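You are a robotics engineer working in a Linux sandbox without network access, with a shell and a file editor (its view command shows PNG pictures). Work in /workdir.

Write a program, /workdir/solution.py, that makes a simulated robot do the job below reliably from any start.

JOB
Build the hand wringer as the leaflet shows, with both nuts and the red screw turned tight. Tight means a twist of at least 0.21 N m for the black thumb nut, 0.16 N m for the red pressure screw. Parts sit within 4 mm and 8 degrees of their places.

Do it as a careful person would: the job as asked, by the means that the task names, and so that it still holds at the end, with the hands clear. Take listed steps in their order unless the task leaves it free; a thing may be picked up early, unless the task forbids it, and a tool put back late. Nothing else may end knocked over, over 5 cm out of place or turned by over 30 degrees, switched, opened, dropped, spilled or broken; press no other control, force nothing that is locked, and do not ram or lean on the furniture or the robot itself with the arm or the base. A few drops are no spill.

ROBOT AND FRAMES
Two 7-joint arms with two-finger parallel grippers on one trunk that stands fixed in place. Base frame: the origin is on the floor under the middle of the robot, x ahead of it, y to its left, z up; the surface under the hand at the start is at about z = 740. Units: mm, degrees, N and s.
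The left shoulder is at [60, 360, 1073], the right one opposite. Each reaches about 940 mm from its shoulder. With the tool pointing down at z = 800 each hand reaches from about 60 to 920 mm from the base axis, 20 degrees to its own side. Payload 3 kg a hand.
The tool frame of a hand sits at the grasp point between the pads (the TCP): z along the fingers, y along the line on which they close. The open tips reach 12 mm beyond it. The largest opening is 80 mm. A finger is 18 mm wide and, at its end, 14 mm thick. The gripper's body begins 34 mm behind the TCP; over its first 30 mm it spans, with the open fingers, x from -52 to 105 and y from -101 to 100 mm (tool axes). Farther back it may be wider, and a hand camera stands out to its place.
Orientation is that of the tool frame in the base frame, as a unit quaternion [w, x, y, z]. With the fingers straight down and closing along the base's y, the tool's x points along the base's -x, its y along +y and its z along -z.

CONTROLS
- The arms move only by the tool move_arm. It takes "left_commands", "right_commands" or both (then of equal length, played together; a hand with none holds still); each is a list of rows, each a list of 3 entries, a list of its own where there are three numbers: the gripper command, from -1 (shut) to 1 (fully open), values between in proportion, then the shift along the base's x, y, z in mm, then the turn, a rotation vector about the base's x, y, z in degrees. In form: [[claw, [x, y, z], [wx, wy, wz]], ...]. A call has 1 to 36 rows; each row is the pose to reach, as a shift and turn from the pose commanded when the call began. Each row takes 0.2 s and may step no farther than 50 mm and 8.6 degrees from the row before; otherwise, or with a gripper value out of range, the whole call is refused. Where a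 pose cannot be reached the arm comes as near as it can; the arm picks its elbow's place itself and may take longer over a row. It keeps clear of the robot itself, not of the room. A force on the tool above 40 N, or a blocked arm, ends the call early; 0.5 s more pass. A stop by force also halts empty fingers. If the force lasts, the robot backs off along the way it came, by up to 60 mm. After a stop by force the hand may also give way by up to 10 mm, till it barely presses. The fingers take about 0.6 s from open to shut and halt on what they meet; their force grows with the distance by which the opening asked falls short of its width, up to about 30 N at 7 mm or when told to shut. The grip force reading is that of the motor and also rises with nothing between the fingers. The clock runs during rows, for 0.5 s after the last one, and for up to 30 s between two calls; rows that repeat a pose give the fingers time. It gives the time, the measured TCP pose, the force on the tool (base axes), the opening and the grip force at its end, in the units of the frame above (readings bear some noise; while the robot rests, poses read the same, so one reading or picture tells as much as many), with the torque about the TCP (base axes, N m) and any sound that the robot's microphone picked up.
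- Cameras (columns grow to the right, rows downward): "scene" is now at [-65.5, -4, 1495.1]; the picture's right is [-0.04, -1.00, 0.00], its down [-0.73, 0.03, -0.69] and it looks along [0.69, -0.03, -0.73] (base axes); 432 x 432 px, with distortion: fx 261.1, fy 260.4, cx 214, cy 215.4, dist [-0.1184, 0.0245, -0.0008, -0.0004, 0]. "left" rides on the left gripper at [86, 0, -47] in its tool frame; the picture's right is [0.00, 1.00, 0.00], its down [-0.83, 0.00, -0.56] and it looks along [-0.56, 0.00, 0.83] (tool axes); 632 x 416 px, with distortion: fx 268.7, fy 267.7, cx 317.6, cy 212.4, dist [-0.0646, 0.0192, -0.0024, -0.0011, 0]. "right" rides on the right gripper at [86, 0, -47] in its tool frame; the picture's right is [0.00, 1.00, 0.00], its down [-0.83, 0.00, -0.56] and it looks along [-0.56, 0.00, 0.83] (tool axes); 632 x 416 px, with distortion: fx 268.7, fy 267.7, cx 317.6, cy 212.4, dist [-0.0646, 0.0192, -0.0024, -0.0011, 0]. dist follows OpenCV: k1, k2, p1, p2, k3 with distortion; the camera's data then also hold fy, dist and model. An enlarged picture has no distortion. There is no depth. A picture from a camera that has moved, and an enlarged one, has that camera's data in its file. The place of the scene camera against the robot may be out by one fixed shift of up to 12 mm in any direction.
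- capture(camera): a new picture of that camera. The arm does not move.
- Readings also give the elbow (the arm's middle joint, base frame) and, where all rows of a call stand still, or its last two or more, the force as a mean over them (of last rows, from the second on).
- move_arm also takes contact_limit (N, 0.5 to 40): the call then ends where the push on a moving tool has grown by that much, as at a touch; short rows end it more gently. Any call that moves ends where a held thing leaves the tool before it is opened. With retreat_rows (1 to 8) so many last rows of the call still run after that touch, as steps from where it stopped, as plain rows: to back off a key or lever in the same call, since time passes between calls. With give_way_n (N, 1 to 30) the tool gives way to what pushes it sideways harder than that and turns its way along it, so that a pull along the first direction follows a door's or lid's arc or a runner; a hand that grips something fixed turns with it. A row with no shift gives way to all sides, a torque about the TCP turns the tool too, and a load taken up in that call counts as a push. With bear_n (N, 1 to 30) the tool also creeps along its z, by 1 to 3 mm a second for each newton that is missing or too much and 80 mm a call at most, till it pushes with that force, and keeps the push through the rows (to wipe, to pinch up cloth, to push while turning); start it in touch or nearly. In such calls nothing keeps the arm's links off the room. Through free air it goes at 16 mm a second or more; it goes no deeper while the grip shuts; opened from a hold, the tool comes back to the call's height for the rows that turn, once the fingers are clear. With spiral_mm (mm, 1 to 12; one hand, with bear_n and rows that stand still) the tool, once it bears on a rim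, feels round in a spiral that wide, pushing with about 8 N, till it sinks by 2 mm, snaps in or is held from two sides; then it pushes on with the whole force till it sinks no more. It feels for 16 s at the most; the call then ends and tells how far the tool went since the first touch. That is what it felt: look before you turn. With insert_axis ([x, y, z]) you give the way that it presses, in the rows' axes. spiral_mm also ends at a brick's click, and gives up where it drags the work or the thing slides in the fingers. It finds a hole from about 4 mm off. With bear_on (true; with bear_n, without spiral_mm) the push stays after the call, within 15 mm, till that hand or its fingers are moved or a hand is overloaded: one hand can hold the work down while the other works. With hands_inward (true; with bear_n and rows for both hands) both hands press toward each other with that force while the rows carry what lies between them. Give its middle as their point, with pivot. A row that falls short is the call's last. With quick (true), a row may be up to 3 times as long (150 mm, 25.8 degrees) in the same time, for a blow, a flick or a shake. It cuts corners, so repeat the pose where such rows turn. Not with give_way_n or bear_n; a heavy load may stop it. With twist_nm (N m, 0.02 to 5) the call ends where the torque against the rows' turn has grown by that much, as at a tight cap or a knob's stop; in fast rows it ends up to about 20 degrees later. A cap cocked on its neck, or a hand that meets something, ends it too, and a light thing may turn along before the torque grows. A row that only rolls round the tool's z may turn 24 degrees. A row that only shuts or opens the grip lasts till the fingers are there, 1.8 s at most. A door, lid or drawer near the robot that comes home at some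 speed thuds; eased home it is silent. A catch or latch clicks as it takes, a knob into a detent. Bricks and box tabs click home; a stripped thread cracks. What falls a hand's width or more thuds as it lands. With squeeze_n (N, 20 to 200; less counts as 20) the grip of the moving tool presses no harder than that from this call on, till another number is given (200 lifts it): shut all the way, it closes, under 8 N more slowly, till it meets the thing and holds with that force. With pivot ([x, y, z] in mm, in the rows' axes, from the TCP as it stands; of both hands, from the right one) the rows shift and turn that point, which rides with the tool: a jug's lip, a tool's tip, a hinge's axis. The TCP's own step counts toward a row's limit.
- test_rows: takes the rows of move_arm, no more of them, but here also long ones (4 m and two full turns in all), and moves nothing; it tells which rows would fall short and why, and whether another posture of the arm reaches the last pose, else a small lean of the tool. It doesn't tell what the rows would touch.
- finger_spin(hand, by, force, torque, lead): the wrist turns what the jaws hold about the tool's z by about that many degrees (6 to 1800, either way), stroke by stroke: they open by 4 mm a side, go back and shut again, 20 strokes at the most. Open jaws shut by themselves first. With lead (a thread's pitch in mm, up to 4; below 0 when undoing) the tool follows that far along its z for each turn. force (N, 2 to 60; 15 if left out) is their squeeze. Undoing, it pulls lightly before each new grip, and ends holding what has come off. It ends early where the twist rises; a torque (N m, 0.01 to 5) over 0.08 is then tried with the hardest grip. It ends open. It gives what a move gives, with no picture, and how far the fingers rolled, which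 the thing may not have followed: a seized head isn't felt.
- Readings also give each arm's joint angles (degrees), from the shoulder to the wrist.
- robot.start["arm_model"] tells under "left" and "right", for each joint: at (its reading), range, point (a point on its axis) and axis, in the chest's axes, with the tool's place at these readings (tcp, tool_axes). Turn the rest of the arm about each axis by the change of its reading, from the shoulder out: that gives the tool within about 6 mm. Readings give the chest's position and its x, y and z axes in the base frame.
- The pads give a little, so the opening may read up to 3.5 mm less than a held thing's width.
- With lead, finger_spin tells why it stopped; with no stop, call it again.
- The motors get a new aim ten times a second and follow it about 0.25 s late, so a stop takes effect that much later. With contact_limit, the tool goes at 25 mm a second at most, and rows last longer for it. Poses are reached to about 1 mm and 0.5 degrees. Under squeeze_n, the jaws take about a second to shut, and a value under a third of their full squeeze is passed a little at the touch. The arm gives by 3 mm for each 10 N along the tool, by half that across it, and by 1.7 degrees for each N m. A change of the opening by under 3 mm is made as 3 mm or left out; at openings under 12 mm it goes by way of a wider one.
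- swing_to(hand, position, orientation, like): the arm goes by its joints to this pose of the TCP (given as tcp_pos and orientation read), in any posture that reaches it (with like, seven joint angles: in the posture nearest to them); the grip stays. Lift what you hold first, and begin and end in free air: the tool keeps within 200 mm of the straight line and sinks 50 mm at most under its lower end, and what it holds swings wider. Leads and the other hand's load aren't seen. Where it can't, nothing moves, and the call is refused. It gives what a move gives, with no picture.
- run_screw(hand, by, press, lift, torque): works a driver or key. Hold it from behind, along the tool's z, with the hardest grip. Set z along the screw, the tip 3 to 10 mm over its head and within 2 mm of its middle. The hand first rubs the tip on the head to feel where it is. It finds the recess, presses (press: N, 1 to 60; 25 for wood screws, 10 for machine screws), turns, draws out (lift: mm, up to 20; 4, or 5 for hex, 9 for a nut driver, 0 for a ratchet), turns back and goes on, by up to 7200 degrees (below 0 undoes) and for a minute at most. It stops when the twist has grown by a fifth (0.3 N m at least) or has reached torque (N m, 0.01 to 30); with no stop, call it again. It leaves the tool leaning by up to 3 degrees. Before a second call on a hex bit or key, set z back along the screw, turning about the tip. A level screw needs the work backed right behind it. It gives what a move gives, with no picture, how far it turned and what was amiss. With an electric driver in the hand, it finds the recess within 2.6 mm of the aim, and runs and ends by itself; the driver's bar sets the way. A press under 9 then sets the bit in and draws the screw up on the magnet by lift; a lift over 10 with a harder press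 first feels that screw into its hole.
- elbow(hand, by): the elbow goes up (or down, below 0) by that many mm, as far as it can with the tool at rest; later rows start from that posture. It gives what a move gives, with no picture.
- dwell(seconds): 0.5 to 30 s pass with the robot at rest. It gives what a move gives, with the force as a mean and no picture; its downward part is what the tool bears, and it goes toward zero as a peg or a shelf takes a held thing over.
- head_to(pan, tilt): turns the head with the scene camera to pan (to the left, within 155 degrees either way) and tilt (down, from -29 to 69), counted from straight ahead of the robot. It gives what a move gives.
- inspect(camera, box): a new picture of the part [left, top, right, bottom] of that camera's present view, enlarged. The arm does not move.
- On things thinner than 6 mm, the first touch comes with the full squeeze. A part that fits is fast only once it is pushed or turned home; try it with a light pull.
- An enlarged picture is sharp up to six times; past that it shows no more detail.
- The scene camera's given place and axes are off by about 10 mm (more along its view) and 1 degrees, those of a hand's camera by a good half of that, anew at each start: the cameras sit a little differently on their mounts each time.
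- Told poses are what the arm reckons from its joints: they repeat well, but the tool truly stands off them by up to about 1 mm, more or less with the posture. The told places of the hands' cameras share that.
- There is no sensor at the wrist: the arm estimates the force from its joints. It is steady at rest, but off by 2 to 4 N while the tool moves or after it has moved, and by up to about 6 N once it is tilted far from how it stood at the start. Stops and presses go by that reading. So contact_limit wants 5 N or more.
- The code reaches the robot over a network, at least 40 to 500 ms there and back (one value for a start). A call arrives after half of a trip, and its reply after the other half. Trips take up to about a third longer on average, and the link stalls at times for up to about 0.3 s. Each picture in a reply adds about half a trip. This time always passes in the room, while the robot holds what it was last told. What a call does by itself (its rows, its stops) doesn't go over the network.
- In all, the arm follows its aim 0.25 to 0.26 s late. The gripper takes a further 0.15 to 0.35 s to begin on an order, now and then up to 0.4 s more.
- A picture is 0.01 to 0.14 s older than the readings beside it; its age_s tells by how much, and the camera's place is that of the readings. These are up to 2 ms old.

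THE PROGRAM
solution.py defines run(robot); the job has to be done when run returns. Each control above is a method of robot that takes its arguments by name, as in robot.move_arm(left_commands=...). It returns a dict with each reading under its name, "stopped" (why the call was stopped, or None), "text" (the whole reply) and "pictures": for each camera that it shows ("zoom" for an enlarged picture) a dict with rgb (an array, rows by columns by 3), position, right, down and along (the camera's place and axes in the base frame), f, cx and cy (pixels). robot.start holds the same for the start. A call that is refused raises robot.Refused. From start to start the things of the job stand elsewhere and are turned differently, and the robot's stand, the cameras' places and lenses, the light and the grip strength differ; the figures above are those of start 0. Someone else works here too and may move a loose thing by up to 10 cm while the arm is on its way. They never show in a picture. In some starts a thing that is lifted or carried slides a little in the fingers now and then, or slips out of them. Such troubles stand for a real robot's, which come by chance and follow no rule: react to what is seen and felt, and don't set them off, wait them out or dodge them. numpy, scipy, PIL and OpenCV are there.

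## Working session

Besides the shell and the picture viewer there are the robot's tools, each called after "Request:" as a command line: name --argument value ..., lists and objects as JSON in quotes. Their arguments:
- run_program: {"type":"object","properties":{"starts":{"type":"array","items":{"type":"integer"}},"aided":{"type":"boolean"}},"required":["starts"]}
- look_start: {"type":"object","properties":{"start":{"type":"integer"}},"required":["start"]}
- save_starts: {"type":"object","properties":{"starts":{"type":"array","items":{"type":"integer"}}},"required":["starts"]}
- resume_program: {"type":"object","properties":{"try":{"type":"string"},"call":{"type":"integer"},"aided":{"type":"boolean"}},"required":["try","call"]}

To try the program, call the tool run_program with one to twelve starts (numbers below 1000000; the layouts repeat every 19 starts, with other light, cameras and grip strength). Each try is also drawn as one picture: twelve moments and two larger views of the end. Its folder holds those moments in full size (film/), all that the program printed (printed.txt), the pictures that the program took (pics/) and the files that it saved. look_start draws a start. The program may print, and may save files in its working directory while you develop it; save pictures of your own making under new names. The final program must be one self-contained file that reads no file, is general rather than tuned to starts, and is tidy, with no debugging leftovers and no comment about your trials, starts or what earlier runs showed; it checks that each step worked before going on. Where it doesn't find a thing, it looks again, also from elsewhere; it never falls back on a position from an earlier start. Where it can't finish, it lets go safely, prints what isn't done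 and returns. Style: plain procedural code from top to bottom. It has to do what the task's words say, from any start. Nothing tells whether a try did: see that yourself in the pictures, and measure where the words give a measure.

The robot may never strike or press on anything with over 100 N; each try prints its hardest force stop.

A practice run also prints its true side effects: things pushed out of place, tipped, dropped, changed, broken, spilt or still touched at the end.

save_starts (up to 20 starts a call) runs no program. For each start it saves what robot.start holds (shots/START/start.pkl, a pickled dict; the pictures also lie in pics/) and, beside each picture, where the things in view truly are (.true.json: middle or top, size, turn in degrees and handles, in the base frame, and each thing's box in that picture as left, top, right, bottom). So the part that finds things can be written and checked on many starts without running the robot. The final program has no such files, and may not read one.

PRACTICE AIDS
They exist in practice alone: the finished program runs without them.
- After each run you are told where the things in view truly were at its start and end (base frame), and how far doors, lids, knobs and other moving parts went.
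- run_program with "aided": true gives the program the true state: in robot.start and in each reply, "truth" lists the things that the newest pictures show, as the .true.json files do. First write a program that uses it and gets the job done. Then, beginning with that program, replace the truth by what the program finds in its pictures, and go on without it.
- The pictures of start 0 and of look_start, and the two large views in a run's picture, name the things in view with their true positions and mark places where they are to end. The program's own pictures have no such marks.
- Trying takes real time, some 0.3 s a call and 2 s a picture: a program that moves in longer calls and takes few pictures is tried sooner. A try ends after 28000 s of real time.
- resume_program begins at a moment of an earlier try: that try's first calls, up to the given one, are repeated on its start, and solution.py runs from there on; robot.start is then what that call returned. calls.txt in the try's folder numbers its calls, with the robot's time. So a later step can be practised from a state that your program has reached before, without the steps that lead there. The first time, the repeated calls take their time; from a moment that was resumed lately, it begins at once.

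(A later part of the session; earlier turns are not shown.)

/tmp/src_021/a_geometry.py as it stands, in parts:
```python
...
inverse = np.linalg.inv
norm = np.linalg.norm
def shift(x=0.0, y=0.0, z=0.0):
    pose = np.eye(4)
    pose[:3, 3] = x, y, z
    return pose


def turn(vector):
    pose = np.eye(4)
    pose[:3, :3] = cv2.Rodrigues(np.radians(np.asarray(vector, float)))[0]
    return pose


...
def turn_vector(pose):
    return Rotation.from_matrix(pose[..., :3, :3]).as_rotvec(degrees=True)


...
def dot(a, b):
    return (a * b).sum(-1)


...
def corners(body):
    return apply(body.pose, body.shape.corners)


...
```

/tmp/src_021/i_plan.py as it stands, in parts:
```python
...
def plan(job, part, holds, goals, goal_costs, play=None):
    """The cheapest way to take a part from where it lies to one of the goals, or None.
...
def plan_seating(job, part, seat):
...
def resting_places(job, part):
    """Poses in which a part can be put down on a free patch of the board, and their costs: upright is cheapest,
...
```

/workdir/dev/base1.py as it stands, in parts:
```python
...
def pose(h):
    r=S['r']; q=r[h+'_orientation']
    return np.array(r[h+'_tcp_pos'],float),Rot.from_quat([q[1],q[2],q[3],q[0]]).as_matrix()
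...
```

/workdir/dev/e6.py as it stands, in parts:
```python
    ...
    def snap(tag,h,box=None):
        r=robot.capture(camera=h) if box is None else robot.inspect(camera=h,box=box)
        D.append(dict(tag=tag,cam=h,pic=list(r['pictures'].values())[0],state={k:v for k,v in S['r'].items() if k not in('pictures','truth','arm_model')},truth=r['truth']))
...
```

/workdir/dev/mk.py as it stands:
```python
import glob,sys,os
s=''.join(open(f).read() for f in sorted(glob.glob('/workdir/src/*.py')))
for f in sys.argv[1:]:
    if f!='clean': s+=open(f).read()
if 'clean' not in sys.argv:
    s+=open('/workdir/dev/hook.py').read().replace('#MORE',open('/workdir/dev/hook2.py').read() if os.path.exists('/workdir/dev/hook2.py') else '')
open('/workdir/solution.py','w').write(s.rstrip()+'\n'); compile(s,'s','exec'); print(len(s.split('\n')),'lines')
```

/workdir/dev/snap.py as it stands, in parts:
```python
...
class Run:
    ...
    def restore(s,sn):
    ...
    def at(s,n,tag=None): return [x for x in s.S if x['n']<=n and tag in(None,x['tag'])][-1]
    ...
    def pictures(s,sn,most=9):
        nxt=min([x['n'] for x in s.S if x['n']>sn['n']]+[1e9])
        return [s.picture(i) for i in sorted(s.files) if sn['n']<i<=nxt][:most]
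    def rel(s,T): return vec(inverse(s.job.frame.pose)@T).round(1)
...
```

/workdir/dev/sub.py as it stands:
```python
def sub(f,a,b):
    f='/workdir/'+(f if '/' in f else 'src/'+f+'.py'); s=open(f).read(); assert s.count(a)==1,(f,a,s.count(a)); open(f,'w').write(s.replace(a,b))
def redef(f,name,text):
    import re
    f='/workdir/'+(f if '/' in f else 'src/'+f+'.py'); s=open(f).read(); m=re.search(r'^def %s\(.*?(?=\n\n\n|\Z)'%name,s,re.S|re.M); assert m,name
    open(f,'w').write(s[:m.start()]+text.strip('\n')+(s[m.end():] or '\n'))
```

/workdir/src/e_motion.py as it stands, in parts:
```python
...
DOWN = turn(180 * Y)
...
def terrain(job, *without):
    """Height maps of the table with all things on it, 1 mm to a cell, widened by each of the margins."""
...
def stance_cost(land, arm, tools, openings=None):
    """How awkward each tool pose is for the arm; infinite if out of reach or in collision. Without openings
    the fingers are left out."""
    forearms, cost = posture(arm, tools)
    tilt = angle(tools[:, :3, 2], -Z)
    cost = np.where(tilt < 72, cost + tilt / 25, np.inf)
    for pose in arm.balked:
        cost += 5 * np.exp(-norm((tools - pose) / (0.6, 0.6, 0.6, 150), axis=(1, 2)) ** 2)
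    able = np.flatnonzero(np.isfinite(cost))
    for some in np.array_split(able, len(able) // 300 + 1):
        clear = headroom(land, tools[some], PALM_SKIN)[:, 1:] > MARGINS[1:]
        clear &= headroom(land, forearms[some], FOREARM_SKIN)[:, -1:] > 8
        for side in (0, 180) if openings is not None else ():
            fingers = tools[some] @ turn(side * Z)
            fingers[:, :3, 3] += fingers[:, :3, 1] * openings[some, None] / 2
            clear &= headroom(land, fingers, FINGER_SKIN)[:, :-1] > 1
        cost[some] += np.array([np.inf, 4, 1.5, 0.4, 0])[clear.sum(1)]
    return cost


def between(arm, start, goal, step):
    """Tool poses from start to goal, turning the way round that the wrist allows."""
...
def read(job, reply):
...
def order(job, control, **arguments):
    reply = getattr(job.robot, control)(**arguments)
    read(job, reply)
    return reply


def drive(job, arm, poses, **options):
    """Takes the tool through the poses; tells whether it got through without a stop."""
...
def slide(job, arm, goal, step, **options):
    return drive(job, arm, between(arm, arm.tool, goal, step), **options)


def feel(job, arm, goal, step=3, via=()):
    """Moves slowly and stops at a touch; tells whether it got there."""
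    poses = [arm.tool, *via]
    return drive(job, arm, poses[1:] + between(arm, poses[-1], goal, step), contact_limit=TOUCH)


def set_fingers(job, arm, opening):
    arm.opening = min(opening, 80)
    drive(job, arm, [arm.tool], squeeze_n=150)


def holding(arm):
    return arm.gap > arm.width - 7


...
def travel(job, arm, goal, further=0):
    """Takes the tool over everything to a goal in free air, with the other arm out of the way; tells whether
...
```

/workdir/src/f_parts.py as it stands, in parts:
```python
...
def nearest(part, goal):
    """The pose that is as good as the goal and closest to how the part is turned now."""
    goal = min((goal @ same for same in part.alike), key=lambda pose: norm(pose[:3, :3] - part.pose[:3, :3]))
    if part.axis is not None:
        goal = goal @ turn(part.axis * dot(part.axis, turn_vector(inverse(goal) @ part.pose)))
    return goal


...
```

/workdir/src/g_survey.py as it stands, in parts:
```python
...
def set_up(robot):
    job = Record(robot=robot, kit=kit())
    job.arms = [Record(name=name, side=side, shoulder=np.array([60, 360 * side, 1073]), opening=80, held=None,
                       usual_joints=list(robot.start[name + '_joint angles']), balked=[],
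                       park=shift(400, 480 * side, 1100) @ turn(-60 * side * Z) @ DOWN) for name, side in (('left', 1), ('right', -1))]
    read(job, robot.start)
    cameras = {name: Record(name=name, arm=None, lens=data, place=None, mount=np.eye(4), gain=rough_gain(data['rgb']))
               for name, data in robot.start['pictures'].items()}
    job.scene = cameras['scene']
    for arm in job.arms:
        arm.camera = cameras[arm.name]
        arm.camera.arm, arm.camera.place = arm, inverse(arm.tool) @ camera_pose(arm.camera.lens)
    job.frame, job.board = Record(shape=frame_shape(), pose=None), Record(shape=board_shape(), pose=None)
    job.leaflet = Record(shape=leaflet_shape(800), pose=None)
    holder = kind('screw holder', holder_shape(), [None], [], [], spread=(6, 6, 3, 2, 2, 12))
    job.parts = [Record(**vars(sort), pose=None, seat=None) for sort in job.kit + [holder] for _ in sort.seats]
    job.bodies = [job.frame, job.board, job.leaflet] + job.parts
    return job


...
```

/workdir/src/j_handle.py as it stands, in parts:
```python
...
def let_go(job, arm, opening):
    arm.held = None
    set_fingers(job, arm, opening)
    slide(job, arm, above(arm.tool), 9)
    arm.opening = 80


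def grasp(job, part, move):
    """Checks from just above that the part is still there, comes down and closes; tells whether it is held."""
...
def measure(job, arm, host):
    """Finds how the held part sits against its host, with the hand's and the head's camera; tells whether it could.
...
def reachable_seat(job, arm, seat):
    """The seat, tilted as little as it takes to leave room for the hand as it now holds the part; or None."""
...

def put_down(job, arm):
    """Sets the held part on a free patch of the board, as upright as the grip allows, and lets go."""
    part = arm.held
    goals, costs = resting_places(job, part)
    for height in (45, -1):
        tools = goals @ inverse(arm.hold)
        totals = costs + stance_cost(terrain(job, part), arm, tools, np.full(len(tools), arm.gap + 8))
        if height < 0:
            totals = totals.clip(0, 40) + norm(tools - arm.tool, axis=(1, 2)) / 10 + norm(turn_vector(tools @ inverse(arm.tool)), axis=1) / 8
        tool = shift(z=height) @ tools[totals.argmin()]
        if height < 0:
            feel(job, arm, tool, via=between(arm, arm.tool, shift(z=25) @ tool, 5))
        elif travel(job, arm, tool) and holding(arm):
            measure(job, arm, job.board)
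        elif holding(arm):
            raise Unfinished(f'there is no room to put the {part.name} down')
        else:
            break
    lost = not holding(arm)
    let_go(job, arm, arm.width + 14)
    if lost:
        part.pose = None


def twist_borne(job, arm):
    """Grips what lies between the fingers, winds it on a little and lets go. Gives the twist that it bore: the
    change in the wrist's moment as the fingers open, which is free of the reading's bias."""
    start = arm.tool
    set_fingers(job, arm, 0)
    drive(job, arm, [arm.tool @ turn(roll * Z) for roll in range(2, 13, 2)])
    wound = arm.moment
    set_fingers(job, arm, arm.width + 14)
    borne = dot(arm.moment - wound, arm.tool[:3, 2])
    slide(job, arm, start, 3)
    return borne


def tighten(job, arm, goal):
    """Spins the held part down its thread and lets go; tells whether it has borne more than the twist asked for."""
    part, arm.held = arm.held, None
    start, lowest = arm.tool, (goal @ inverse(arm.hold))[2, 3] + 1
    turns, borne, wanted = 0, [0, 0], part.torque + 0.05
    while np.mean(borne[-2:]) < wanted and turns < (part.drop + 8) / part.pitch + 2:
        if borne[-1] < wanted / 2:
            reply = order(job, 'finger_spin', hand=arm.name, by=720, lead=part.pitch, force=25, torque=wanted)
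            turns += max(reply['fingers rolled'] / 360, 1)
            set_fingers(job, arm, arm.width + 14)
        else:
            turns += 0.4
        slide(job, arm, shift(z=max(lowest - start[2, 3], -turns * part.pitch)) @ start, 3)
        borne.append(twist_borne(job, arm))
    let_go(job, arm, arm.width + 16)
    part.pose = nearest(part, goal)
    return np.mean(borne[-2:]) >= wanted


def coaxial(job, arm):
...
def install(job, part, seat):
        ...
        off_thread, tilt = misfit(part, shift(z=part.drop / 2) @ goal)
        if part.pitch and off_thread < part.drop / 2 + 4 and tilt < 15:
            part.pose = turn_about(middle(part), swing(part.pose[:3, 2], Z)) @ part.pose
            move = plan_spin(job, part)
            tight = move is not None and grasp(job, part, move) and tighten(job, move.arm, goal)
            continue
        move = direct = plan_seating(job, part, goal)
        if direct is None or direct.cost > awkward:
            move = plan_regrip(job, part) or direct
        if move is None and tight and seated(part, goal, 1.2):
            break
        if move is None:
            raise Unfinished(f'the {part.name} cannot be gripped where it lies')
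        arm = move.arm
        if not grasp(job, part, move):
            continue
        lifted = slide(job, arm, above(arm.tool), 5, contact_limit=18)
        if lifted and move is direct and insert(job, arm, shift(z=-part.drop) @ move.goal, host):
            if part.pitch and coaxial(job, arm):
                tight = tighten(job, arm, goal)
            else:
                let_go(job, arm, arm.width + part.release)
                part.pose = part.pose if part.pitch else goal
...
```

```bash
cd /workdir && export OMP_NUM_THREADS=1 && python3 - <<'E'
exec(open('dev/sub.py').read())
redef('j_handle','twist_borne','''
def twist_borne(job, arm, enough):
    """Grips what lies between the fingers, winds it on in small steps until it resists enough, and lets go. Gives
    the twist that it bore: the change in the wrist's moment as the fingers open, which is free of the reading's bias."""
    start = arm.tool
    set_fingers(job, arm, 0)
    slack = arm.moment
    for _ in range(8):
        drive(job, arm, [arm.tool @ turn(roll * Z) for roll in (2, 4)])
        if dot(slack - arm.moment, start[:3, 2]) > enough:
            break
    wound = arm.moment
    set_fingers(job, arm, arm.width + 14)
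    borne = dot(arm.moment - wound, start[:3, 2])
    slide(job, arm, start, 3)
    return borne
''')
redef('j_handle','tighten','''
def tighten(job, arm, goal):
    """Spins the held part down its thread and lets go; tells whether it has borne more than the twist asked for."""
    part, arm.held = arm.held, None
    start, lowest = arm.tool, (goal @ inverse(arm.hold))[2, 3] + 1
    turns, borne, wanted = 0, 0, part.torque + 0.05
    while borne < wanted and turns < (part.drop + 8) / part.pitch + 2:
        if borne < wanted / 2:
            reply = order(job, 'finger_spin', hand=arm.name, by=720, lead=part.pitch, force=25, torque=wanted)
            turns += max(reply['fingers rolled'] / 360, 1)
            set_fingers(job, arm, arm.width + 14)
        else:
            turns += 0.5
        slide(job, arm, shift(z=max(lowest - start[2, 3], -turns * part.pitch)) @ start, 3)
        borne = twist_borne(job, arm, wanted + 0.04)
    let_go(job, arm, arm.width + 16)
    part.pose = nearest(part, goal)
    return borne >= wanted
''')
redef('j_handle','put_down','''
def put_down(job, arm):
    """Sets the held part on a free patch of the board or back where it first lay, and lets go."""
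    part = arm.held
    goals, costs = resting_places(job, part)
    goals, costs = np.vstack([goals, part.home @ part.alike]), np.append(costs, [20 * part.small] * len(part.alike))

    def best_tool(effort):
        tools = goals @ inverse(arm.hold)
        stances = stance_cost(terrain(job, part), arm, tools, np.full(len(tools), arm.gap + 8))
        ways = norm(tools - arm.tool, axis=(1, 2)) / 10 + norm(turn_vector(tools @ inverse(arm.tool)), axis=1) / 8
        return tools[np.argmin(costs.clip(0, 30) + stances.clip(0, 35) + effort * ways)]

    for _ in range(3):
        if holding(arm) and travel(job, arm, shift(z=45) @ best_tool(0)) and holding(arm):
            measure(job, arm, job.board)
            tool = shift(z=-1) @ best_tool(1)
            feel(job, arm, tool, via=between(arm, arm.tool, shift(z=25) @ tool, 5))
            break
    else:
        if holding(arm):
            feel(job, arm, shift(z=job.board.pose[2, 3] - corners(part)[:, 2].min()) @ arm.tool, 5)
    lost = not holding(arm)
    let_go(job, arm, arm.width + 14)
    if lost:
        part.pose = None
''')
sub('j_handle',"""        arm = move.arm
        if not grasp(""","""        arm, part.home = move.arm, part.pose if part.home is None else part.home
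        if not grasp(""")
sub('g_survey',"pose=None, seat=None) for sort","pose=None, home=None, seat=None) for sort")
sub('e_motion',"FOREARM_SKIN)[:, -1:] > 8","FOREARM_SKIN)[:, [-2, -1, -1, -1]] > 8")
redef('i_plan','plan_regrip','''
def skewed(holds):
    """Several variants of each grip, turned by a few degrees; the closing fingers square the part up again."""
    turns = np.random.default_rng(0).uniform((-9, -6, -7.5), (9, 6, 7.5), (4 * len(holds), 3))
    return [Record(**dict(vars(grip), pose=grip.pose @ turn(vector * Y), start=grip.start @ turn(vector),
                          cost=grip.cost + abs(vector[0]) / 5)) for grip, vector in zip(4 * holds, turns)]


def plan_regrip(job, part):
    """How to move a part to a free patch of the board, if need be out of a tight corner."""
    goals, costs = resting_places(job, part)
    move = plan(job, part, part.grips, goals, lambda *_: costs, 14)
    return move or plan(job, part, skewed(part.grips), goals, lambda *_: costs, 14)
''')
E
cat > /tmp/d5.py <<'E'
exec(open('/workdir/dev/snap.py').read())
r=Run('024_start216'); sn=r.at(662,'plan'); job,part,arm=r.restore(sn); P=part.pose
def show(m): return None if m is None else (m.arm.name,round(m.cost,1),r.rel(part.pose@m.same@m.grip.start@DOWN),round(float(stance_cost(terrain(job,part),m.arm,(part.pose@m.same@m.grip.start)[None],np.array([m.grip.opening]))[0]),1))
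for d,l in (((0,0),0),((0,0),-5),((2,3),-5),((0,10),0),((10,0),0),((-10,20),0),((-30,30),0)):
    r.restore(sn); part.pose=shift(*d)@P; job.leaflet.pose=shift(l)@job.leaflet.pose
    t=time.process_time(); print(d,l,show(plan_seating(job,part,job.frame.pose@part.seats[0])),show(plan_regrip(job,part)),round(time.process_time()-t))
E
python3 /tmp/d5.py | sed 's/  */ /g'
```

```text
(0, 0) 0 None ('right', np.float64(10.4), array([ 93.8, -211.2, 19.9, -24.3, -2.7, 153.1]), 2.8) 18
(0, 0) -5 None ('right', np.float64(10.4), array([ 93.8, -211.2, 19.9, -24.3, -2.7, 153.1]), 2.8) 18
(2, 3) -5 None ('right', np.float64(12.1), array([ 85. , -225.4, 17.2, -20.6, 3.1, 149.8]), 2.7) 18
(0, 10) 0 None ('right', np.float64(12.9), array([ 93.8, -201.2, 20. , -24.3, -2.7, 153.1]), 5.3) 20
(10, 0) 0 None ('right', np.float64(12.2), array([ 93. , -228.4, 17.2, -20.6, 3.1, 149.8]), 2.7) 18
(-10, 20) 0 None ('right', np.float64(15.2), array([ 85. , -203.4, 19.9, 3.7, 23.9, -16.1]), 5.4) 21
(-30, 30) 0 None ('right', np.float64(17.2), array([ 57.3, -201.5, 19.2, 7.7, 27.7, -27.3]), 5.7) 21
```

```bash
cd /workdir && grep -c 'def skewed' src/i_plan.py && grep -n 'part.home' src/*.py | cut -c1-150 && python3 dev/mk.py && export OMP_NUM_THREADS=1 && cat > /tmp/d6.py <<'E'
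exec(open('/workdir/dev/snap.py').read())
r=Run('024_start208'); job,part,arm=r.restore(r.at(50,'grasp')); home=part.pose
sn=r.at(58,'measure'); job,part,arm=r.restore(sn); part.home=home; Q=r.pictures(sn,2); photograph=lambda *a:Q.pop(0); measure(job,arm,job.frame)
print('seat',reachable_seat(job,arm,job.frame.pose@part.seats[0]) is not None)
def travel(job,arm,g): print('travel',r.rel(g@DOWN)); arm.tool=g; part.pose=g@arm.hold; return True
measure=lambda *a:True
feel=lambda job,arm,g,*a,**k:print('feel',r.rel(g@arm.hold),len(k['via']))
let_go=lambda *a:None
put_down(job,arm)
E
python3 /tmp/d6.py
```

```text
1
src/j_handle.py:136:    goals, costs = np.vstack([goals, part.home @ part.alike]), np.append(costs, [20 * part.small] * len(part.alike))
src/j_handle.py:224:        arm, part.home = move.arm, part.pose if part.home is None else part.home
1646 lines
seat True
travel [ -94.6 -435.1   69.8    1.4   -2.     0.6]
feel [ -90.2 -435.2   -1.2    1.6    0.3  -90.3] 5
```

```bash
cd /workdir && ls runs | grep -E '^02[5-9]|^03' | tr '\n' ' '; python3 dev/mk.py
```

```text
025_start200 1646 lines
```

Request:
run_program --starts '[200,208,216,212,213,214,215,217,218,223,235,24]'

```text
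start 200: the program ran to its end; ended at 2158 s after 983 calls; force stops 0; side effects: none; picture: runs/026_start200/film.png
truly, at the start (base frame, mm): drip gutter middle [475.0, -485.0, 761.0], turned 0.0 degrees; crank roller middle [394.0, -72.0, 765.0], turned -90.0 degrees; plain roller middle [475.0, 176.0, 770.0], turned 0.0 degrees; bearing block middle [653.0, 375.0, 764.0], turned -77.0 degrees; red spring middle [650.0, 230.0, 761.0], turned -90.0 degrees; apron board middle [470.0, 265.0, 759.0], turned 0.0 degrees; bearing block middle [650.0, 290.0, 764.0], turned -90.0 degrees; red spring middle [650.0, 175.0, 761.0], turned -90.0 degrees; apron board middle [470.0, 347.0, 759.0], turned 0.0 degrees; black pressure beam middle [422.0, -307.0, 761.0], turned 174.0 degrees; green top bar middle [475.0, -392.0, 766.0], turned 0.0 degrees; black thumb nut middle [657.0, -392.0, 756.0], turned -34.0 degrees; black thumb nut middle [655.0, -283.0, 756.0], turned 93.0 degrees; red pressure screw middle [645.0, -480.0, 784.0], turned -90.0 degrees; screw holder middle [645.0, -480.0, 769.0], turned -90.0 degrees; wringer frame middle [565.0, -50.0, 860.0], turned -90.0 degrees
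truly, at the end (base frame, mm): drip gutter middle [565.0, -50.0, 772.0], turned 90.0 degrees; crank roller middle [568.0, -87.0, 806.0], turned -90.0 degrees; plain roller middle [564.0, -50.0, 869.0], turned 90.0 degrees; bearing block middle [565.0, 78.0, 889.0], turned 90.0 degrees; red spring middle [566.0, 78.0, 906.0], turned 107.0 degrees; apron board middle [626.0, -50.0, 838.0], turned -90.0 degrees; bearing block middle [565.0, -178.0, 889.0], turned -90.0 degrees; red spring middle [566.0, -178.0, 906.0], turned 64.0 degrees; apron board middle [503.0, -50.0, 838.0], turned -90.0 degrees; black pressure beam middle [566.0, -49.0, 925.0], turned -90.0 degrees; green top bar middle [565.0, -50.0, 956.0], turned 90.0 degrees; black thumb nut middle [588.0, 78.0, 968.0], turned 30.0 degrees; black thumb nut middle [542.0, -178.0, 968.0], turned -144.0 degrees; red pressure screw middle [565.0, -50.0, 964.0], turned 0.0 degrees; screw holder middle [645.0, -480.0, 769.0], turned -90.0 degrees
The wringer is built.

start 208: the program ran to its end; ended at 1972 s after 870 calls; force stops 0; side effects: none; picture: runs/026_start208/film.png
truly, at the start (base frame, mm): drip gutter middle [475.0, -385.0, 761.0], turned 0.0 degrees; crank roller middle [394.0, 28.0, 765.0], turned -90.0 degrees; plain roller middle [475.0, 276.0, 770.0], turned 0.0 degrees; bearing block middle [671.0, 468.0, 764.0], turned 43.0 degrees; red spring middle [650.0, 330.0, 761.0], turned -90.0 degrees; apron board middle [470.0, 365.0, 759.0], turned 0.0 degrees; bearing block middle [650.0, 390.0, 764.0], turned -90.0 degrees; red spring middle [650.0, 275.0, 761.0], turned -90.0 degrees; apron board middle [470.0, 447.0, 759.0], turned 0.0 degrees; black pressure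 beam middle [409.0, -214.0, 761.0], turned 177.0 degrees; green top bar middle [475.0, -292.0, 766.0], turned 0.0 degrees; black thumb nut middle [650.0, -230.0, 756.0], turned -90.0 degrees; black thumb nut middle [648.0, -181.0, 756.0], turned -28.0 degrees; red pressure screw middle [639.0, -424.0, 773.0], turned 90.0 degrees; wringer frame middle [565.0, 50.0, 860.0], turned -90.0 degrees; screw holder middle [645.0, -379.0, 769.0], turned -89.0 degrees
truly, at the end (base frame, mm): drip gutter middle [564.0, 50.0, 772.0], turned 90.0 degrees; crank roller middle [565.0, 12.0, 805.0], turned -90.0 degrees; plain roller middle [566.0, 50.0, 869.0], turned 90.0 degrees; bearing block middle [564.0, 178.0, 890.0], turned -90.0 degrees; red spring middle [563.0, -78.0, 906.0], turned -91.0 degrees; apron board middle [627.0, 49.0, 838.0], turned -90.0 degrees; bearing block middle [565.0, -78.0, 890.0], turned -90.0 degrees; red spring middle [564.0, 178.0, 907.0], turned 71.0 degrees; apron board middle [502.0, 50.0, 838.0], turned -90.0 degrees; black pressure beam middle [565.0, 51.0, 925.0], turned -90.0 degrees; green top bar middle [565.0, 50.0, 956.0], turned 90.0 degrees; black thumb nut middle [543.0, -78.0, 968.0], turned 92.0 degrees; black thumb nut middle [587.0, 178.0, 968.0], turned 147.0 degrees; red pressure screw middle [565.0, 50.0, 964.0], turned -24.0 degrees; screw holder middle [647.0, -378.0, 769.0], turned -93.0 degrees
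The wringer is built.

start 216: the program ran to its end; ended at 2523 s after 974 calls; force stops 0; side effects: none; picture: runs/026_start216/film.png
truly, at the start (base frame, mm): drip gutter middle [475.0, -385.0, 761.0], turned 0.0 degrees; crank roller middle [394.0, 28.0, 765.0], turned -90.0 degrees; plain roller middle [475.0, 276.0, 770.0], turned 0.0 degrees; bearing block middle [650.0, 450.0, 764.0], turned -90.0 degrees; red spring middle [650.0, 330.0, 761.0], turned -90.0 degrees; apron board middle [470.0, 365.0, 759.0], turned 0.0 degrees; bearing block middle [650.0, 390.0, 764.0], turned -90.0 degrees; red spring middle [650.0, 275.0, 761.0], turned -90.0 degrees; apron board middle [470.0, 447.0, 759.0], turned 0.0 degrees; black pressure beam middle [475.0, -210.0, 761.0], turned 0.0 degrees; green top bar middle [475.0, -292.0, 766.0], turned 0.0 degrees; black thumb nut middle [667.0, -216.0, 756.0], turned 8.0 degrees; black thumb nut middle [660.0, -162.0, 756.0], turned 169.0 degrees; red pressure screw middle [628.0, -409.0, 769.0], turned 87.0 degrees; wringer frame middle [565.0, 50.0, 860.0], turned -90.0 degrees; blue work board middle [500.0, 30.0, 747.0], turned -90.0 degrees
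truly, at the end (base frame, mm): drip gutter middle [566.0, 50.0, 772.0], turned 90.0 degrees; crank roller middle [564.0, 11.0, 805.0], turned -90.0 degrees; plain roller middle [564.0, 51.0, 869.0], turned 90.0 degrees; bearing block middle [565.0, 178.0, 889.0], turned 90.0 degrees; red spring middle [565.0, -78.0, 906.0], turned -85.0 degrees; apron board middle [502.0, 50.0, 838.0], turned -90.0 degrees; bearing block middle [565.0, -78.0, 889.0], turned -90.0 degrees; red spring middle [566.0, 178.0, 906.0], turned 69.0 degrees; apron board middle [626.0, 51.0, 838.0], turned -90.0 degrees; black pressure beam middle [565.0, 50.0, 925.0], turned 90.0 degrees; green top bar middle [564.0, 50.0, 956.0], turned 90.0 degrees; black thumb nut middle [542.0, -78.0, 968.0], turned 179.0 degrees; black thumb nut middle [587.0, 178.0, 968.0], turned -7.0 degrees; red pressure screw middle [564.0, 50.0, 964.0], turned 20.0 degrees; screw holder middle [645.0, -380.0, 769.0], turned -90.0 degrees
The wringer is built.

start 212: the program ran to its end; ended at 2323 s after 986 calls; force stops 0; side effects: none; picture: runs/026_start212/film.png
truly, at the start (base frame, mm): drip gutter middle [525.0, -435.0, 761.0], turned 0.0 degrees; crank roller middle [444.0, -22.0, 765.0], turned -90.0 degrees; plain roller middle [525.0, 226.0, 770.0], turned 0.0 degrees; bearing block middle [700.0, 400.0, 764.0], turned -90.0 degrees; red spring middle [700.0, 280.0, 761.0], turned -90.0 degrees; apron board middle [520.0, 315.0, 759.0], turned 0.0 degrees; bearing block middle [700.0, 340.0, 764.0], turned -90.0 degrees; red spring middle [700.0, 225.0, 761.0], turned -90.0 degrees; apron board middle [520.0, 397.0, 759.0], turned 0.0 degrees; black pressure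 beam middle [525.0, -260.0, 761.0], turned 0.0 degrees; green top bar middle [525.0, -342.0, 766.0], turned 0.0 degrees; black thumb nut middle [702.0, -206.0, 756.0], turned -15.0 degrees; black thumb nut middle [700.0, -340.0, 756.0], turned -90.0 degrees; red pressure screw middle [695.0, -430.0, 784.0], turned -90.0 degrees; screw holder middle [695.0, -430.0, 769.0], turned -90.0 degrees; wringer frame middle [615.0, 0.0, 860.0], turned -90.0 degrees
truly, at the end (base frame, mm): drip gutter middle [615.0, 0.0, 772.0], turned 90.0 degrees; crank roller middle [618.0, -38.0, 806.0], turned -90.0 degrees; plain roller middle [614.0, 0.0, 869.0], turned 90.0 degrees; bearing block middle [615.0, 128.0, 889.0], turned 90.0 degrees; red spring middle [615.0, -128.0, 906.0], turned -83.0 degrees; apron board middle [552.0, 0.0, 838.0], turned -90.0 degrees; bearing block middle [615.0, -128.0, 889.0], turned -90.0 degrees; red spring middle [616.0, 128.0, 906.0], turned 59.0 degrees; apron board middle [676.0, -1.0, 838.0], turned -90.0 degrees; black pressure beam middle [616.0, 1.0, 925.0], turned 90.0 degrees; green top bar middle [615.0, 0.0, 956.0], turned 90.0 degrees; black thumb nut middle [593.0, -128.0, 968.0], turned 129.0 degrees; black thumb nut middle [637.0, 128.0, 968.0], turned -30.0 degrees; red pressure screw middle [615.0, 0.0, 964.0], turned 0.0 degrees; screw holder middle [695.0, -430.0, 769.0], turned -90.0 degrees
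The wringer is built.

start 213: the program ran to its end; ended at 1808 s after 831 calls; force stops 1, the hardest at 40 N; side effects: none; picture: runs/026_start213/film.png
truly, at the start (base frame, mm): drip gutter middle [380.0, -481.0, 761.0], turned 177.0 degrees; crank roller middle [394.0, -72.0, 765.0], turned -90.0 degrees; plain roller middle [475.0, 176.0, 770.0], turned 0.0 degrees; bearing block middle [650.0, 350.0, 764.0], turned -90.0 degrees; red spring middle [650.0, 230.0, 761.0], turned -90.0 degrees; apron board middle [470.0, 265.0, 759.0], turned 0.0 degrees; bearing block middle [650.0, 290.0, 764.0], turned -90.0 degrees; red spring middle [650.0, 175.0, 761.0], turned -90.0 degrees; apron board middle [470.0, 347.0, 759.0], turned 0.0 degrees; black pressure beam middle [475.0, -310.0, 761.0], turned 0.0 degrees; green top bar middle [475.0, -392.0, 766.0], turned 0.0 degrees; black thumb nut middle [651.0, -285.0, 756.0], turned -55.0 degrees; black thumb nut middle [650.0, -390.0, 756.0], turned -90.0 degrees; red pressure screw middle [658.0, -512.0, 780.0], turned -146.0 degrees; wringer frame middle [565.0, -50.0, 860.0], turned -90.0 degrees; screw holder middle [645.0, -480.0, 769.0], turned -90.0 degrees
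truly, at the end (base frame, mm): drip gutter middle [565.0, -50.0, 772.0], turned -90.0 degrees; crank roller middle [565.0, -86.0, 805.0], turned -90.0 degrees; plain roller middle [566.0, -49.0, 869.0], turned 90.0 degrees; bearing block middle [565.0, 78.0, 889.0], turned 90.0 degrees; red spring middle [564.0, -178.0, 906.0], turned -57.0 degrees; apron board middle [502.0, -50.0, 838.0], turned -90.0 degrees; bearing block middle [565.0, -177.0, 889.0], turned -90.0 degrees; red spring middle [564.0, 78.0, 906.0], turned -125.0 degrees; apron board middle [626.0, -49.0, 838.0], turned -90.0 degrees; black pressure beam middle [565.0, -50.0, 925.0], turned 90.0 degrees; green top bar middle [565.0, -50.0, 956.0], turned 90.0 degrees; black thumb nut middle [588.0, 78.0, 968.0], turned -32.0 degrees; black thumb nut middle [543.0, -178.0, 968.0], turned -60.0 degrees; red pressure screw middle [565.0, -50.0, 964.0], turned -70.0 degrees; screw holder middle [645.0, -480.0, 769.0], turned -90.0 degrees
The wringer is built.

start 214: the program ran to its end; ended at 737 s after 333 calls; force stops 0; side effects: none; picture: runs/026_start214/film.png
truly, at the start (base frame, mm): drip gutter middle [425.0, -435.0, 761.0], turned 0.0 degrees; crank roller middle [344.0, -22.0, 765.0], turned -90.0 degrees; plain roller middle [425.0, 226.0, 770.0], turned 0.0 degrees; bearing block middle [600.0, 400.0, 764.0], turned -90.0 degrees; red spring middle [600.0, 280.0, 761.0], turned -90.0 degrees; apron board middle [420.0, 315.0, 759.0], turned 0.0 degrees; bearing block middle [600.0, 340.0, 764.0], turned -90.0 degrees; red spring middle [600.0, 225.0, 761.0], turned -90.0 degrees; apron board middle [420.0, 397.0, 759.0], turned 0.0 degrees; black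 pressure beam middle [425.0, -260.0, 761.0], turned 0.0 degrees; green top bar middle [425.0, -342.0, 766.0], turned 0.0 degrees; black thumb nut middle [598.0, -246.0, 756.0], turned 92.0 degrees; black thumb nut middle [600.0, -340.0, 756.0], turned -90.0 degrees; red pressure screw middle [582.0, -486.0, 775.0], turned -175.0 degrees; screw holder middle [595.0, -430.0, 769.0], turned -90.0 degrees; wringer leaflet middle [808.0, -367.0, 873.0], turned -94.0 degrees
truly, at the end (base frame, mm): drip gutter middle [515.0, 0.0, 772.0], turned 91.0 degrees; crank roller middle [504.0, -38.0, 808.0], turned -90.0 degrees; plain roller middle [425.0, 226.0, 770.0], turned 0.0 degrees; bearing block middle [600.0, 400.0, 764.0], turned -90.0 degrees; red spring middle [600.0, 280.0, 761.0], turned -90.0 degrees; apron board middle [420.0, 315.0, 759.0], turned 0.0 degrees; bearing block middle [600.0, 340.0, 764.0], turned -90.0 degrees; red spring middle [600.0, 225.0, 761.0], turned -90.0 degrees; apron board middle [415.0, 45.0, 762.0], turned -79.0 degrees; black pressure beam middle [425.0, -260.0, 761.0], turned 0.0 degrees; green top bar middle [425.0, -342.0, 766.0], turned 0.0 degrees; black thumb nut middle [598.0, -246.0, 756.0], turned 92.0 degrees; black thumb nut middle [600.0, -340.0, 756.0], turned -90.0 degrees; red pressure screw middle [581.0, -477.0, 774.0], turned 94.0 degrees; screw holder middle [595.0, -429.0, 769.0], turned -89.0 degrees
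Stopped: the apron board cannot be gripped where it lies
Not done: apron board, apron board, plain roller, bearing block, bearing block, red spring, red spring, pressure beam, top bar, thumb nut, thumb nut, pressure screw

start 215: the program ran to its end; ended at 2126 s after 920 calls; force stops 0; side effects: none; picture: runs/026_start215/film.png
truly, at the start (base frame, mm): drip gutter middle [525.0, -435.0, 761.0], turned 0.0 degrees; crank roller middle [444.0, -22.0, 765.0], turned -90.0 degrees; plain roller middle [525.0, 226.0, 770.0], turned 0.0 degrees; bearing block middle [727.0, 428.0, 764.0], turned 92.0 degrees; red spring middle [700.0, 280.0, 761.0], turned -90.0 degrees; apron board middle [520.0, 315.0, 759.0], turned 0.0 degrees; bearing block middle [700.0, 340.0, 764.0], turned -90.0 degrees; red spring middle [700.0, 225.0, 761.0], turned -90.0 degrees; apron board middle [520.0, 397.0, 759.0], turned 0.0 degrees; black pressure beam middle [525.0, -260.0, 761.0], turned 0.0 degrees; green top bar middle [525.0, -342.0, 766.0], turned 0.0 degrees; black thumb nut middle [695.0, -259.0, 756.0], turned 88.0 degrees; black thumb nut middle [705.0, -370.0, 756.0], turned -14.0 degrees; red pressure screw middle [674.0, -492.0, 769.0], turned -106.0 degrees; wringer frame middle [615.0, 0.0, 860.0], turned -90.0 degrees; blue work board middle [550.0, -20.0, 747.0], turned -90.0 degrees
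truly, at the end (base frame, mm): drip gutter middle [615.0, 0.0, 772.0], turned 90.0 degrees; crank roller middle [616.0, -38.0, 805.0], turned -90.0 degrees; plain roller middle [614.0, 1.0, 869.0], turned 90.0 degrees; bearing block middle [615.0, 129.0, 890.0], turned -90.0 degrees; red spring middle [614.0, -128.0, 907.0], turned -80.0 degrees; apron board middle [676.0, 0.0, 838.0], turned -90.0 degrees; bearing block middle [615.0, -128.0, 890.0], turned -90.0 degrees; red spring middle [615.0, 128.0, 907.0], turned 57.0 degrees; apron board middle [553.0, 0.0, 838.0], turned -90.0 degrees; black pressure beam middle [616.0, 1.0, 925.0], turned 90.0 degrees; green top bar middle [616.0, 0.0, 956.0], turned 90.0 degrees; black thumb nut middle [593.0, -128.0, 968.0], turned 124.0 degrees; black thumb nut middle [638.0, 128.0, 968.0], turned 49.0 degrees; red pressure screw middle [616.0, 0.0, 964.0], turned -18.0 degrees; screw holder middle [695.0, -430.0, 769.0], turned -90.0 degrees
The wringer is built.

start 217: the program ran to its end; ended at 2486 s after 1130 calls; force stops 0; side effects: none; picture: runs/026_start217/film.png
truly, at the start (base frame, mm): drip gutter middle [425.0, -335.0, 761.0], turned 0.0 degrees; crank roller middle [344.0, 78.0, 765.0], turned -90.0 degrees; plain roller middle [425.0, 326.0, 770.0], turned 0.0 degrees; bearing block middle [614.0, 530.0, 764.0], turned 88.0 degrees; red spring middle [600.0, 380.0, 761.0], turned -90.0 degrees; apron board middle [420.0, 415.0, 759.0], turned 0.0 degrees; bearing block middle [600.0, 440.0, 764.0], turned -90.0 degrees; red spring middle [600.0, 325.0, 761.0], turned -90.0 degrees; apron board middle [420.0, 497.0, 759.0], turned 0.0 degrees; black pressure beam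 middle [425.0, -160.0, 761.0], turned 0.0 degrees; green top bar middle [425.0, -242.0, 766.0], turned 0.0 degrees; black thumb nut middle [600.0, -180.0, 756.0], turned -90.0 degrees; black thumb nut middle [600.0, -240.0, 756.0], turned -90.0 degrees; red pressure screw middle [587.0, -388.0, 769.0], turned -65.0 degrees; wringer leaflet middle [783.0, -207.0, 873.0], turned -80.0 degrees; screw holder middle [595.0, -330.0, 769.0], turned -90.0 degrees
truly, at the end (base frame, mm): drip gutter middle [514.0, 100.0, 772.0], turned 90.0 degrees; crank roller middle [516.0, 63.0, 805.0], turned -90.0 degrees; plain roller middle [516.0, 100.0, 869.0], turned 90.0 degrees; bearing block middle [516.0, 228.0, 890.0], turned -90.0 degrees; red spring middle [516.0, -28.0, 906.0], turned -103.0 degrees; apron board middle [452.0, 100.0, 838.0], turned -90.0 degrees; bearing block middle [515.0, -28.0, 889.0], turned -90.0 degrees; red spring middle [516.0, 228.0, 907.0], turned 1.0 degrees; apron board middle [576.0, 99.0, 838.0], turned -90.0 degrees; black pressure beam middle [514.0, 101.0, 925.0], turned 90.0 degrees; green top bar middle [515.0, 100.0, 956.0], turned 90.0 degrees; black thumb nut middle [492.0, -28.0, 968.0], turned -4.0 degrees; black thumb nut middle [537.0, 228.0, 968.0], turned -25.0 degrees; red pressure screw middle [515.0, 100.0, 964.0], turned 39.0 degrees; screw holder middle [592.0, -328.0, 769.0], turned -92.0 degrees
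The wringer is built.

start 218: the program ran to its end; ended at 1118 s after 612 calls; force stops 0; side effects: none; picture: runs/026_start218/film.png
truly, at the start (base frame, mm): drip gutter middle [475.0, -385.0, 761.0], turned 0.0 degrees; crank roller middle [394.0, 28.0, 765.0], turned -90.0 degrees; plain roller middle [475.0, 276.0, 770.0], turned 0.0 degrees; bearing block middle [650.0, 450.0, 764.0], turned -90.0 degrees; red spring middle [623.0, 536.0, 750.0], turned -4.0 degrees; apron board middle [470.0, 365.0, 759.0], turned 0.0 degrees; bearing block middle [650.0, 390.0, 764.0], turned -90.0 degrees; red spring middle [650.0, 275.0, 761.0], turned -90.0 degrees; apron board middle [470.0, 447.0, 759.0], turned 0.0 degrees; black pressure beam middle [475.0, -210.0, 761.0], turned 0.0 degrees; green top bar middle [475.0, -292.0, 766.0], turned 0.0 degrees; black thumb nut middle [659.0, -156.0, 756.0], turned 89.0 degrees; black thumb nut middle [650.0, -290.0, 756.0], turned -90.0 degrees; red pressure screw middle [645.0, -380.0, 784.0], turned -90.0 degrees; wringer frame middle [565.0, 50.0, 860.0], turned -90.0 degrees; screw holder middle [645.0, -380.0, 769.0], turned -90.0 degrees
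truly, at the end (base frame, mm): drip gutter middle [564.0, 50.0, 772.0], turned 91.0 degrees; crank roller middle [560.0, 12.0, 806.0], turned -90.0 degrees; plain roller middle [566.0, 50.0, 869.0], turned 90.0 degrees; bearing block middle [565.0, 178.0, 890.0], turned 90.0 degrees; red spring middle [700.0, 145.0, 750.0], turned 18.0 degrees; apron board middle [503.0, 50.0, 838.0], turned -90.0 degrees; bearing block middle [564.0, -77.0, 890.0], turned -90.0 degrees; red spring middle [564.0, -78.0, 907.0], turned 74.0 degrees; apron board middle [627.0, 49.0, 838.0], turned -90.0 degrees; black pressure beam middle [475.0, -210.0, 761.0], turned 0.0 degrees; green top bar middle [475.0, -292.0, 766.0], turned 0.0 degrees; black thumb nut middle [659.0, -156.0, 756.0], turned 89.0 degrees; black thumb nut middle [650.0, -290.0, 756.0], turned -90.0 degrees; red pressure screw middle [645.0, -380.0, 784.0], turned -90.0 degrees; screw holder middle [645.0, -380.0, 769.0], turned -90.0 degrees
Stopped: the red spring is nowhere to be seen
Not done: red spring, pressure beam, top bar, thumb nut, thumb nut, pressure screw

start 223: the program ran to its end; ended at 1989 s after 944 calls; force stops 0; side effects: none; picture: runs/026_start223/film.png
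truly, at the start (base frame, mm): drip gutter middle [525.0, -435.0, 761.0], turned 0.0 degrees; crank roller middle [444.0, -22.0, 765.0], turned -90.0 degrees; plain roller middle [525.0, 226.0, 770.0], turned 0.0 degrees; bearing block middle [751.0, 442.0, 758.0], turned 169.0 degrees; red spring middle [690.0, 419.0, 761.0], turned 163.0 degrees; apron board middle [520.0, 315.0, 759.0], turned 0.0 degrees; bearing block middle [700.0, 340.0, 764.0], turned -90.0 degrees; red spring middle [700.0, 225.0, 761.0], turned -90.0 degrees; apron board middle [520.0, 397.0, 759.0], turned 0.0 degrees; black pressure beam middle [480.0, -254.0, 761.0], turned -178.0 degrees; green top bar middle [525.0, -342.0, 766.0], turned 0.0 degrees; black thumb nut middle [700.0, -280.0, 756.0], turned -90.0 degrees; black thumb nut middle [700.0, -340.0, 756.0], turned -90.0 degrees; red pressure screw middle [669.0, -539.0, 753.0], turned -8.0 degrees; wringer frame middle [615.0, 0.0, 860.0], turned -90.0 degrees; blue work board middle [550.0, -20.0, 747.0], turned -90.0 degrees
truly, at the end (base frame, mm): drip gutter middle [615.0, -1.0, 772.0], turned 90.0 degrees; crank roller middle [616.0, -39.0, 805.0], turned -90.0 degrees; plain roller middle [614.0, 0.0, 869.0], turned 90.0 degrees; bearing block middle [615.0, 127.0, 890.0], turned 90.0 degrees; red spring middle [616.0, -128.0, 907.0], turned 158.0 degrees; apron board middle [552.0, 0.0, 838.0], turned -90.0 degrees; bearing block middle [616.0, -129.0, 890.0], turned -90.0 degrees; red spring middle [616.0, 128.0, 906.0], turned 71.0 degrees; apron board middle [677.0, 1.0, 838.0], turned -90.0 degrees; black pressure beam middle [615.0, 0.0, 925.0], turned -90.0 degrees; green top bar middle [615.0, 0.0,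 956.0], turned 90.0 degrees; black thumb nut middle [637.0, 128.0, 968.0], turned 140.0 degrees; black thumb nut middle [592.0, -128.0, 968.0], turned -44.0 degrees; red pressure screw middle [615.0, 0.0, 964.0], turned 150.0 degrees; screw holder middle [695.0, -430.0, 769.0], turned -90.0 degrees
The wringer is built.

start 235: the program ran to its end; ended at 2342 s after 1064 calls; force stops 0; side effects: none; picture: runs/026_start235/film.png
truly, at the start (base frame, mm): drip gutter middle [475.0, -385.0, 761.0], turned 0.0 degrees; crank roller middle [394.0, 28.0, 765.0], turned -90.0 degrees; plain roller middle [475.0, 276.0, 770.0], turned 0.0 degrees; bearing block middle [650.0, 450.0, 764.0], turned -90.0 degrees; red spring middle [650.0, 330.0, 761.0], turned -90.0 degrees; apron board middle [470.0, 365.0, 759.0], turned 0.0 degrees; bearing block middle [650.0, 390.0, 764.0], turned -90.0 degrees; red spring middle [650.0, 275.0, 761.0], turned -90.0 degrees; apron board middle [470.0, 447.0, 759.0], turned 0.0 degrees; black pressure beam middle [475.0, -210.0, 761.0], turned 0.0 degrees; green top bar middle [475.0, -292.0, 766.0], turned 0.0 degrees; black thumb nut middle [667.0, -216.0, 756.0], turned 8.0 degrees; black thumb nut middle [660.0, -162.0, 756.0], turned 169.0 degrees; red pressure screw middle [628.0, -409.0, 769.0], turned 87.0 degrees; wringer frame middle [565.0, 50.0, 860.0], turned -90.0 degrees; wringer leaflet middle [802.0, -298.0, 873.0], turned -89.0 degrees
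truly, at the end (base frame, mm): drip gutter middle [564.0, 50.0, 772.0], turned 90.0 degrees; crank roller middle [565.0, 11.0, 805.0], turned -90.0 degrees; plain roller middle [566.0, 50.0, 869.0], turned 90.0 degrees; bearing block middle [565.0, -78.0, 889.0], turned -90.0 degrees; red spring middle [564.0, -79.0, 906.0], turned -71.0 degrees; apron board middle [502.0, 50.0, 838.0], turned -90.0 degrees; bearing block middle [564.0, 177.0, 889.0], turned 90.0 degrees; red spring middle [564.0, 177.0, 906.0], turned 67.0 degrees; apron board middle [627.0, 51.0, 838.0], turned -90.0 degrees; black pressure beam middle [564.0, 50.0, 925.0], turned 90.0 degrees; green top bar middle [564.0, 50.0, 956.0], turned 90.0 degrees; black thumb nut middle [542.0, -78.0, 968.0], turned -144.0 degrees; black thumb nut middle [587.0, 178.0, 968.0], turned 95.0 degrees; red pressure screw middle [564.0, 50.0, 965.0], turned 29.0 degrees; screw holder middle [645.0, -380.0, 769.0], turned -90.0 degrees
The wringer is built.

start 24: the program ran to its end; ended at 1718 s after 807 calls; force stops 0; side effects: none; picture: runs/026_start24/film.png
truly, at the start (base frame, mm): drip gutter middle [425.0, -435.0, 761.0], turned 0.0 degrees; crank roller middle [344.0, -22.0, 765.0], turned -90.0 degrees; plain roller middle [425.0, 226.0, 770.0], turned 0.0 degrees; bearing block middle [600.0, 400.0, 764.0], turned -90.0 degrees; red spring middle [600.0, 280.0, 761.0], turned -90.0 degrees; apron board middle [420.0, 315.0, 759.0], turned 0.0 degrees; bearing block middle [600.0, 340.0, 764.0], turned -90.0 degrees; red spring middle [600.0, 225.0, 761.0], turned -90.0 degrees; apron board middle [420.0, 397.0, 759.0], turned 0.0 degrees; black pressure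 beam middle [425.0, -260.0, 761.0], turned 0.0 degrees; green top bar middle [425.0, -342.0, 766.0], turned 0.0 degrees; black thumb nut middle [598.0, -246.0, 756.0], turned 92.0 degrees; black thumb nut middle [600.0, -340.0, 756.0], turned -90.0 degrees; red pressure screw middle [582.0, -486.0, 775.0], turned -175.0 degrees; screw holder middle [595.0, -430.0, 769.0], turned -90.0 degrees; wringer leaflet middle [808.0, -367.0, 873.0], turned -94.0 degrees
truly, at the end (base frame, mm): drip gutter middle [515.0, 0.0, 772.0], turned 90.0 degrees; crank roller middle [517.0, -38.0, 805.0], turned -90.0 degrees; plain roller middle [516.0, 0.0, 869.0], turned 90.0 degrees; bearing block middle [516.0, 128.0, 890.0], turned 90.0 degrees; red spring middle [516.0, -129.0, 907.0], turned -74.0 degrees; apron board middle [453.0, -1.0, 838.0], turned -90.0 degrees; bearing block middle [515.0, -128.0, 890.0], turned -90.0 degrees; red spring middle [516.0, 127.0, 907.0], turned -145.0 degrees; apron board middle [576.0, -1.0, 838.0], turned -90.0 degrees; black pressure beam middle [514.0, 1.0, 925.0], turned 90.0 degrees; green top bar middle [515.0, 0.0, 956.0], turned 90.0 degrees; black thumb nut middle [493.0, -128.0, 968.0], turned 156.0 degrees; black thumb nut middle [538.0, 128.0, 968.0], turned -39.0 degrees; red pressure screw middle [515.0, 0.0, 964.0], turned 14.0 degrees; screw holder middle [595.0, -430.0, 769.0], turned -90.0 degrees
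The wringer is built.
```

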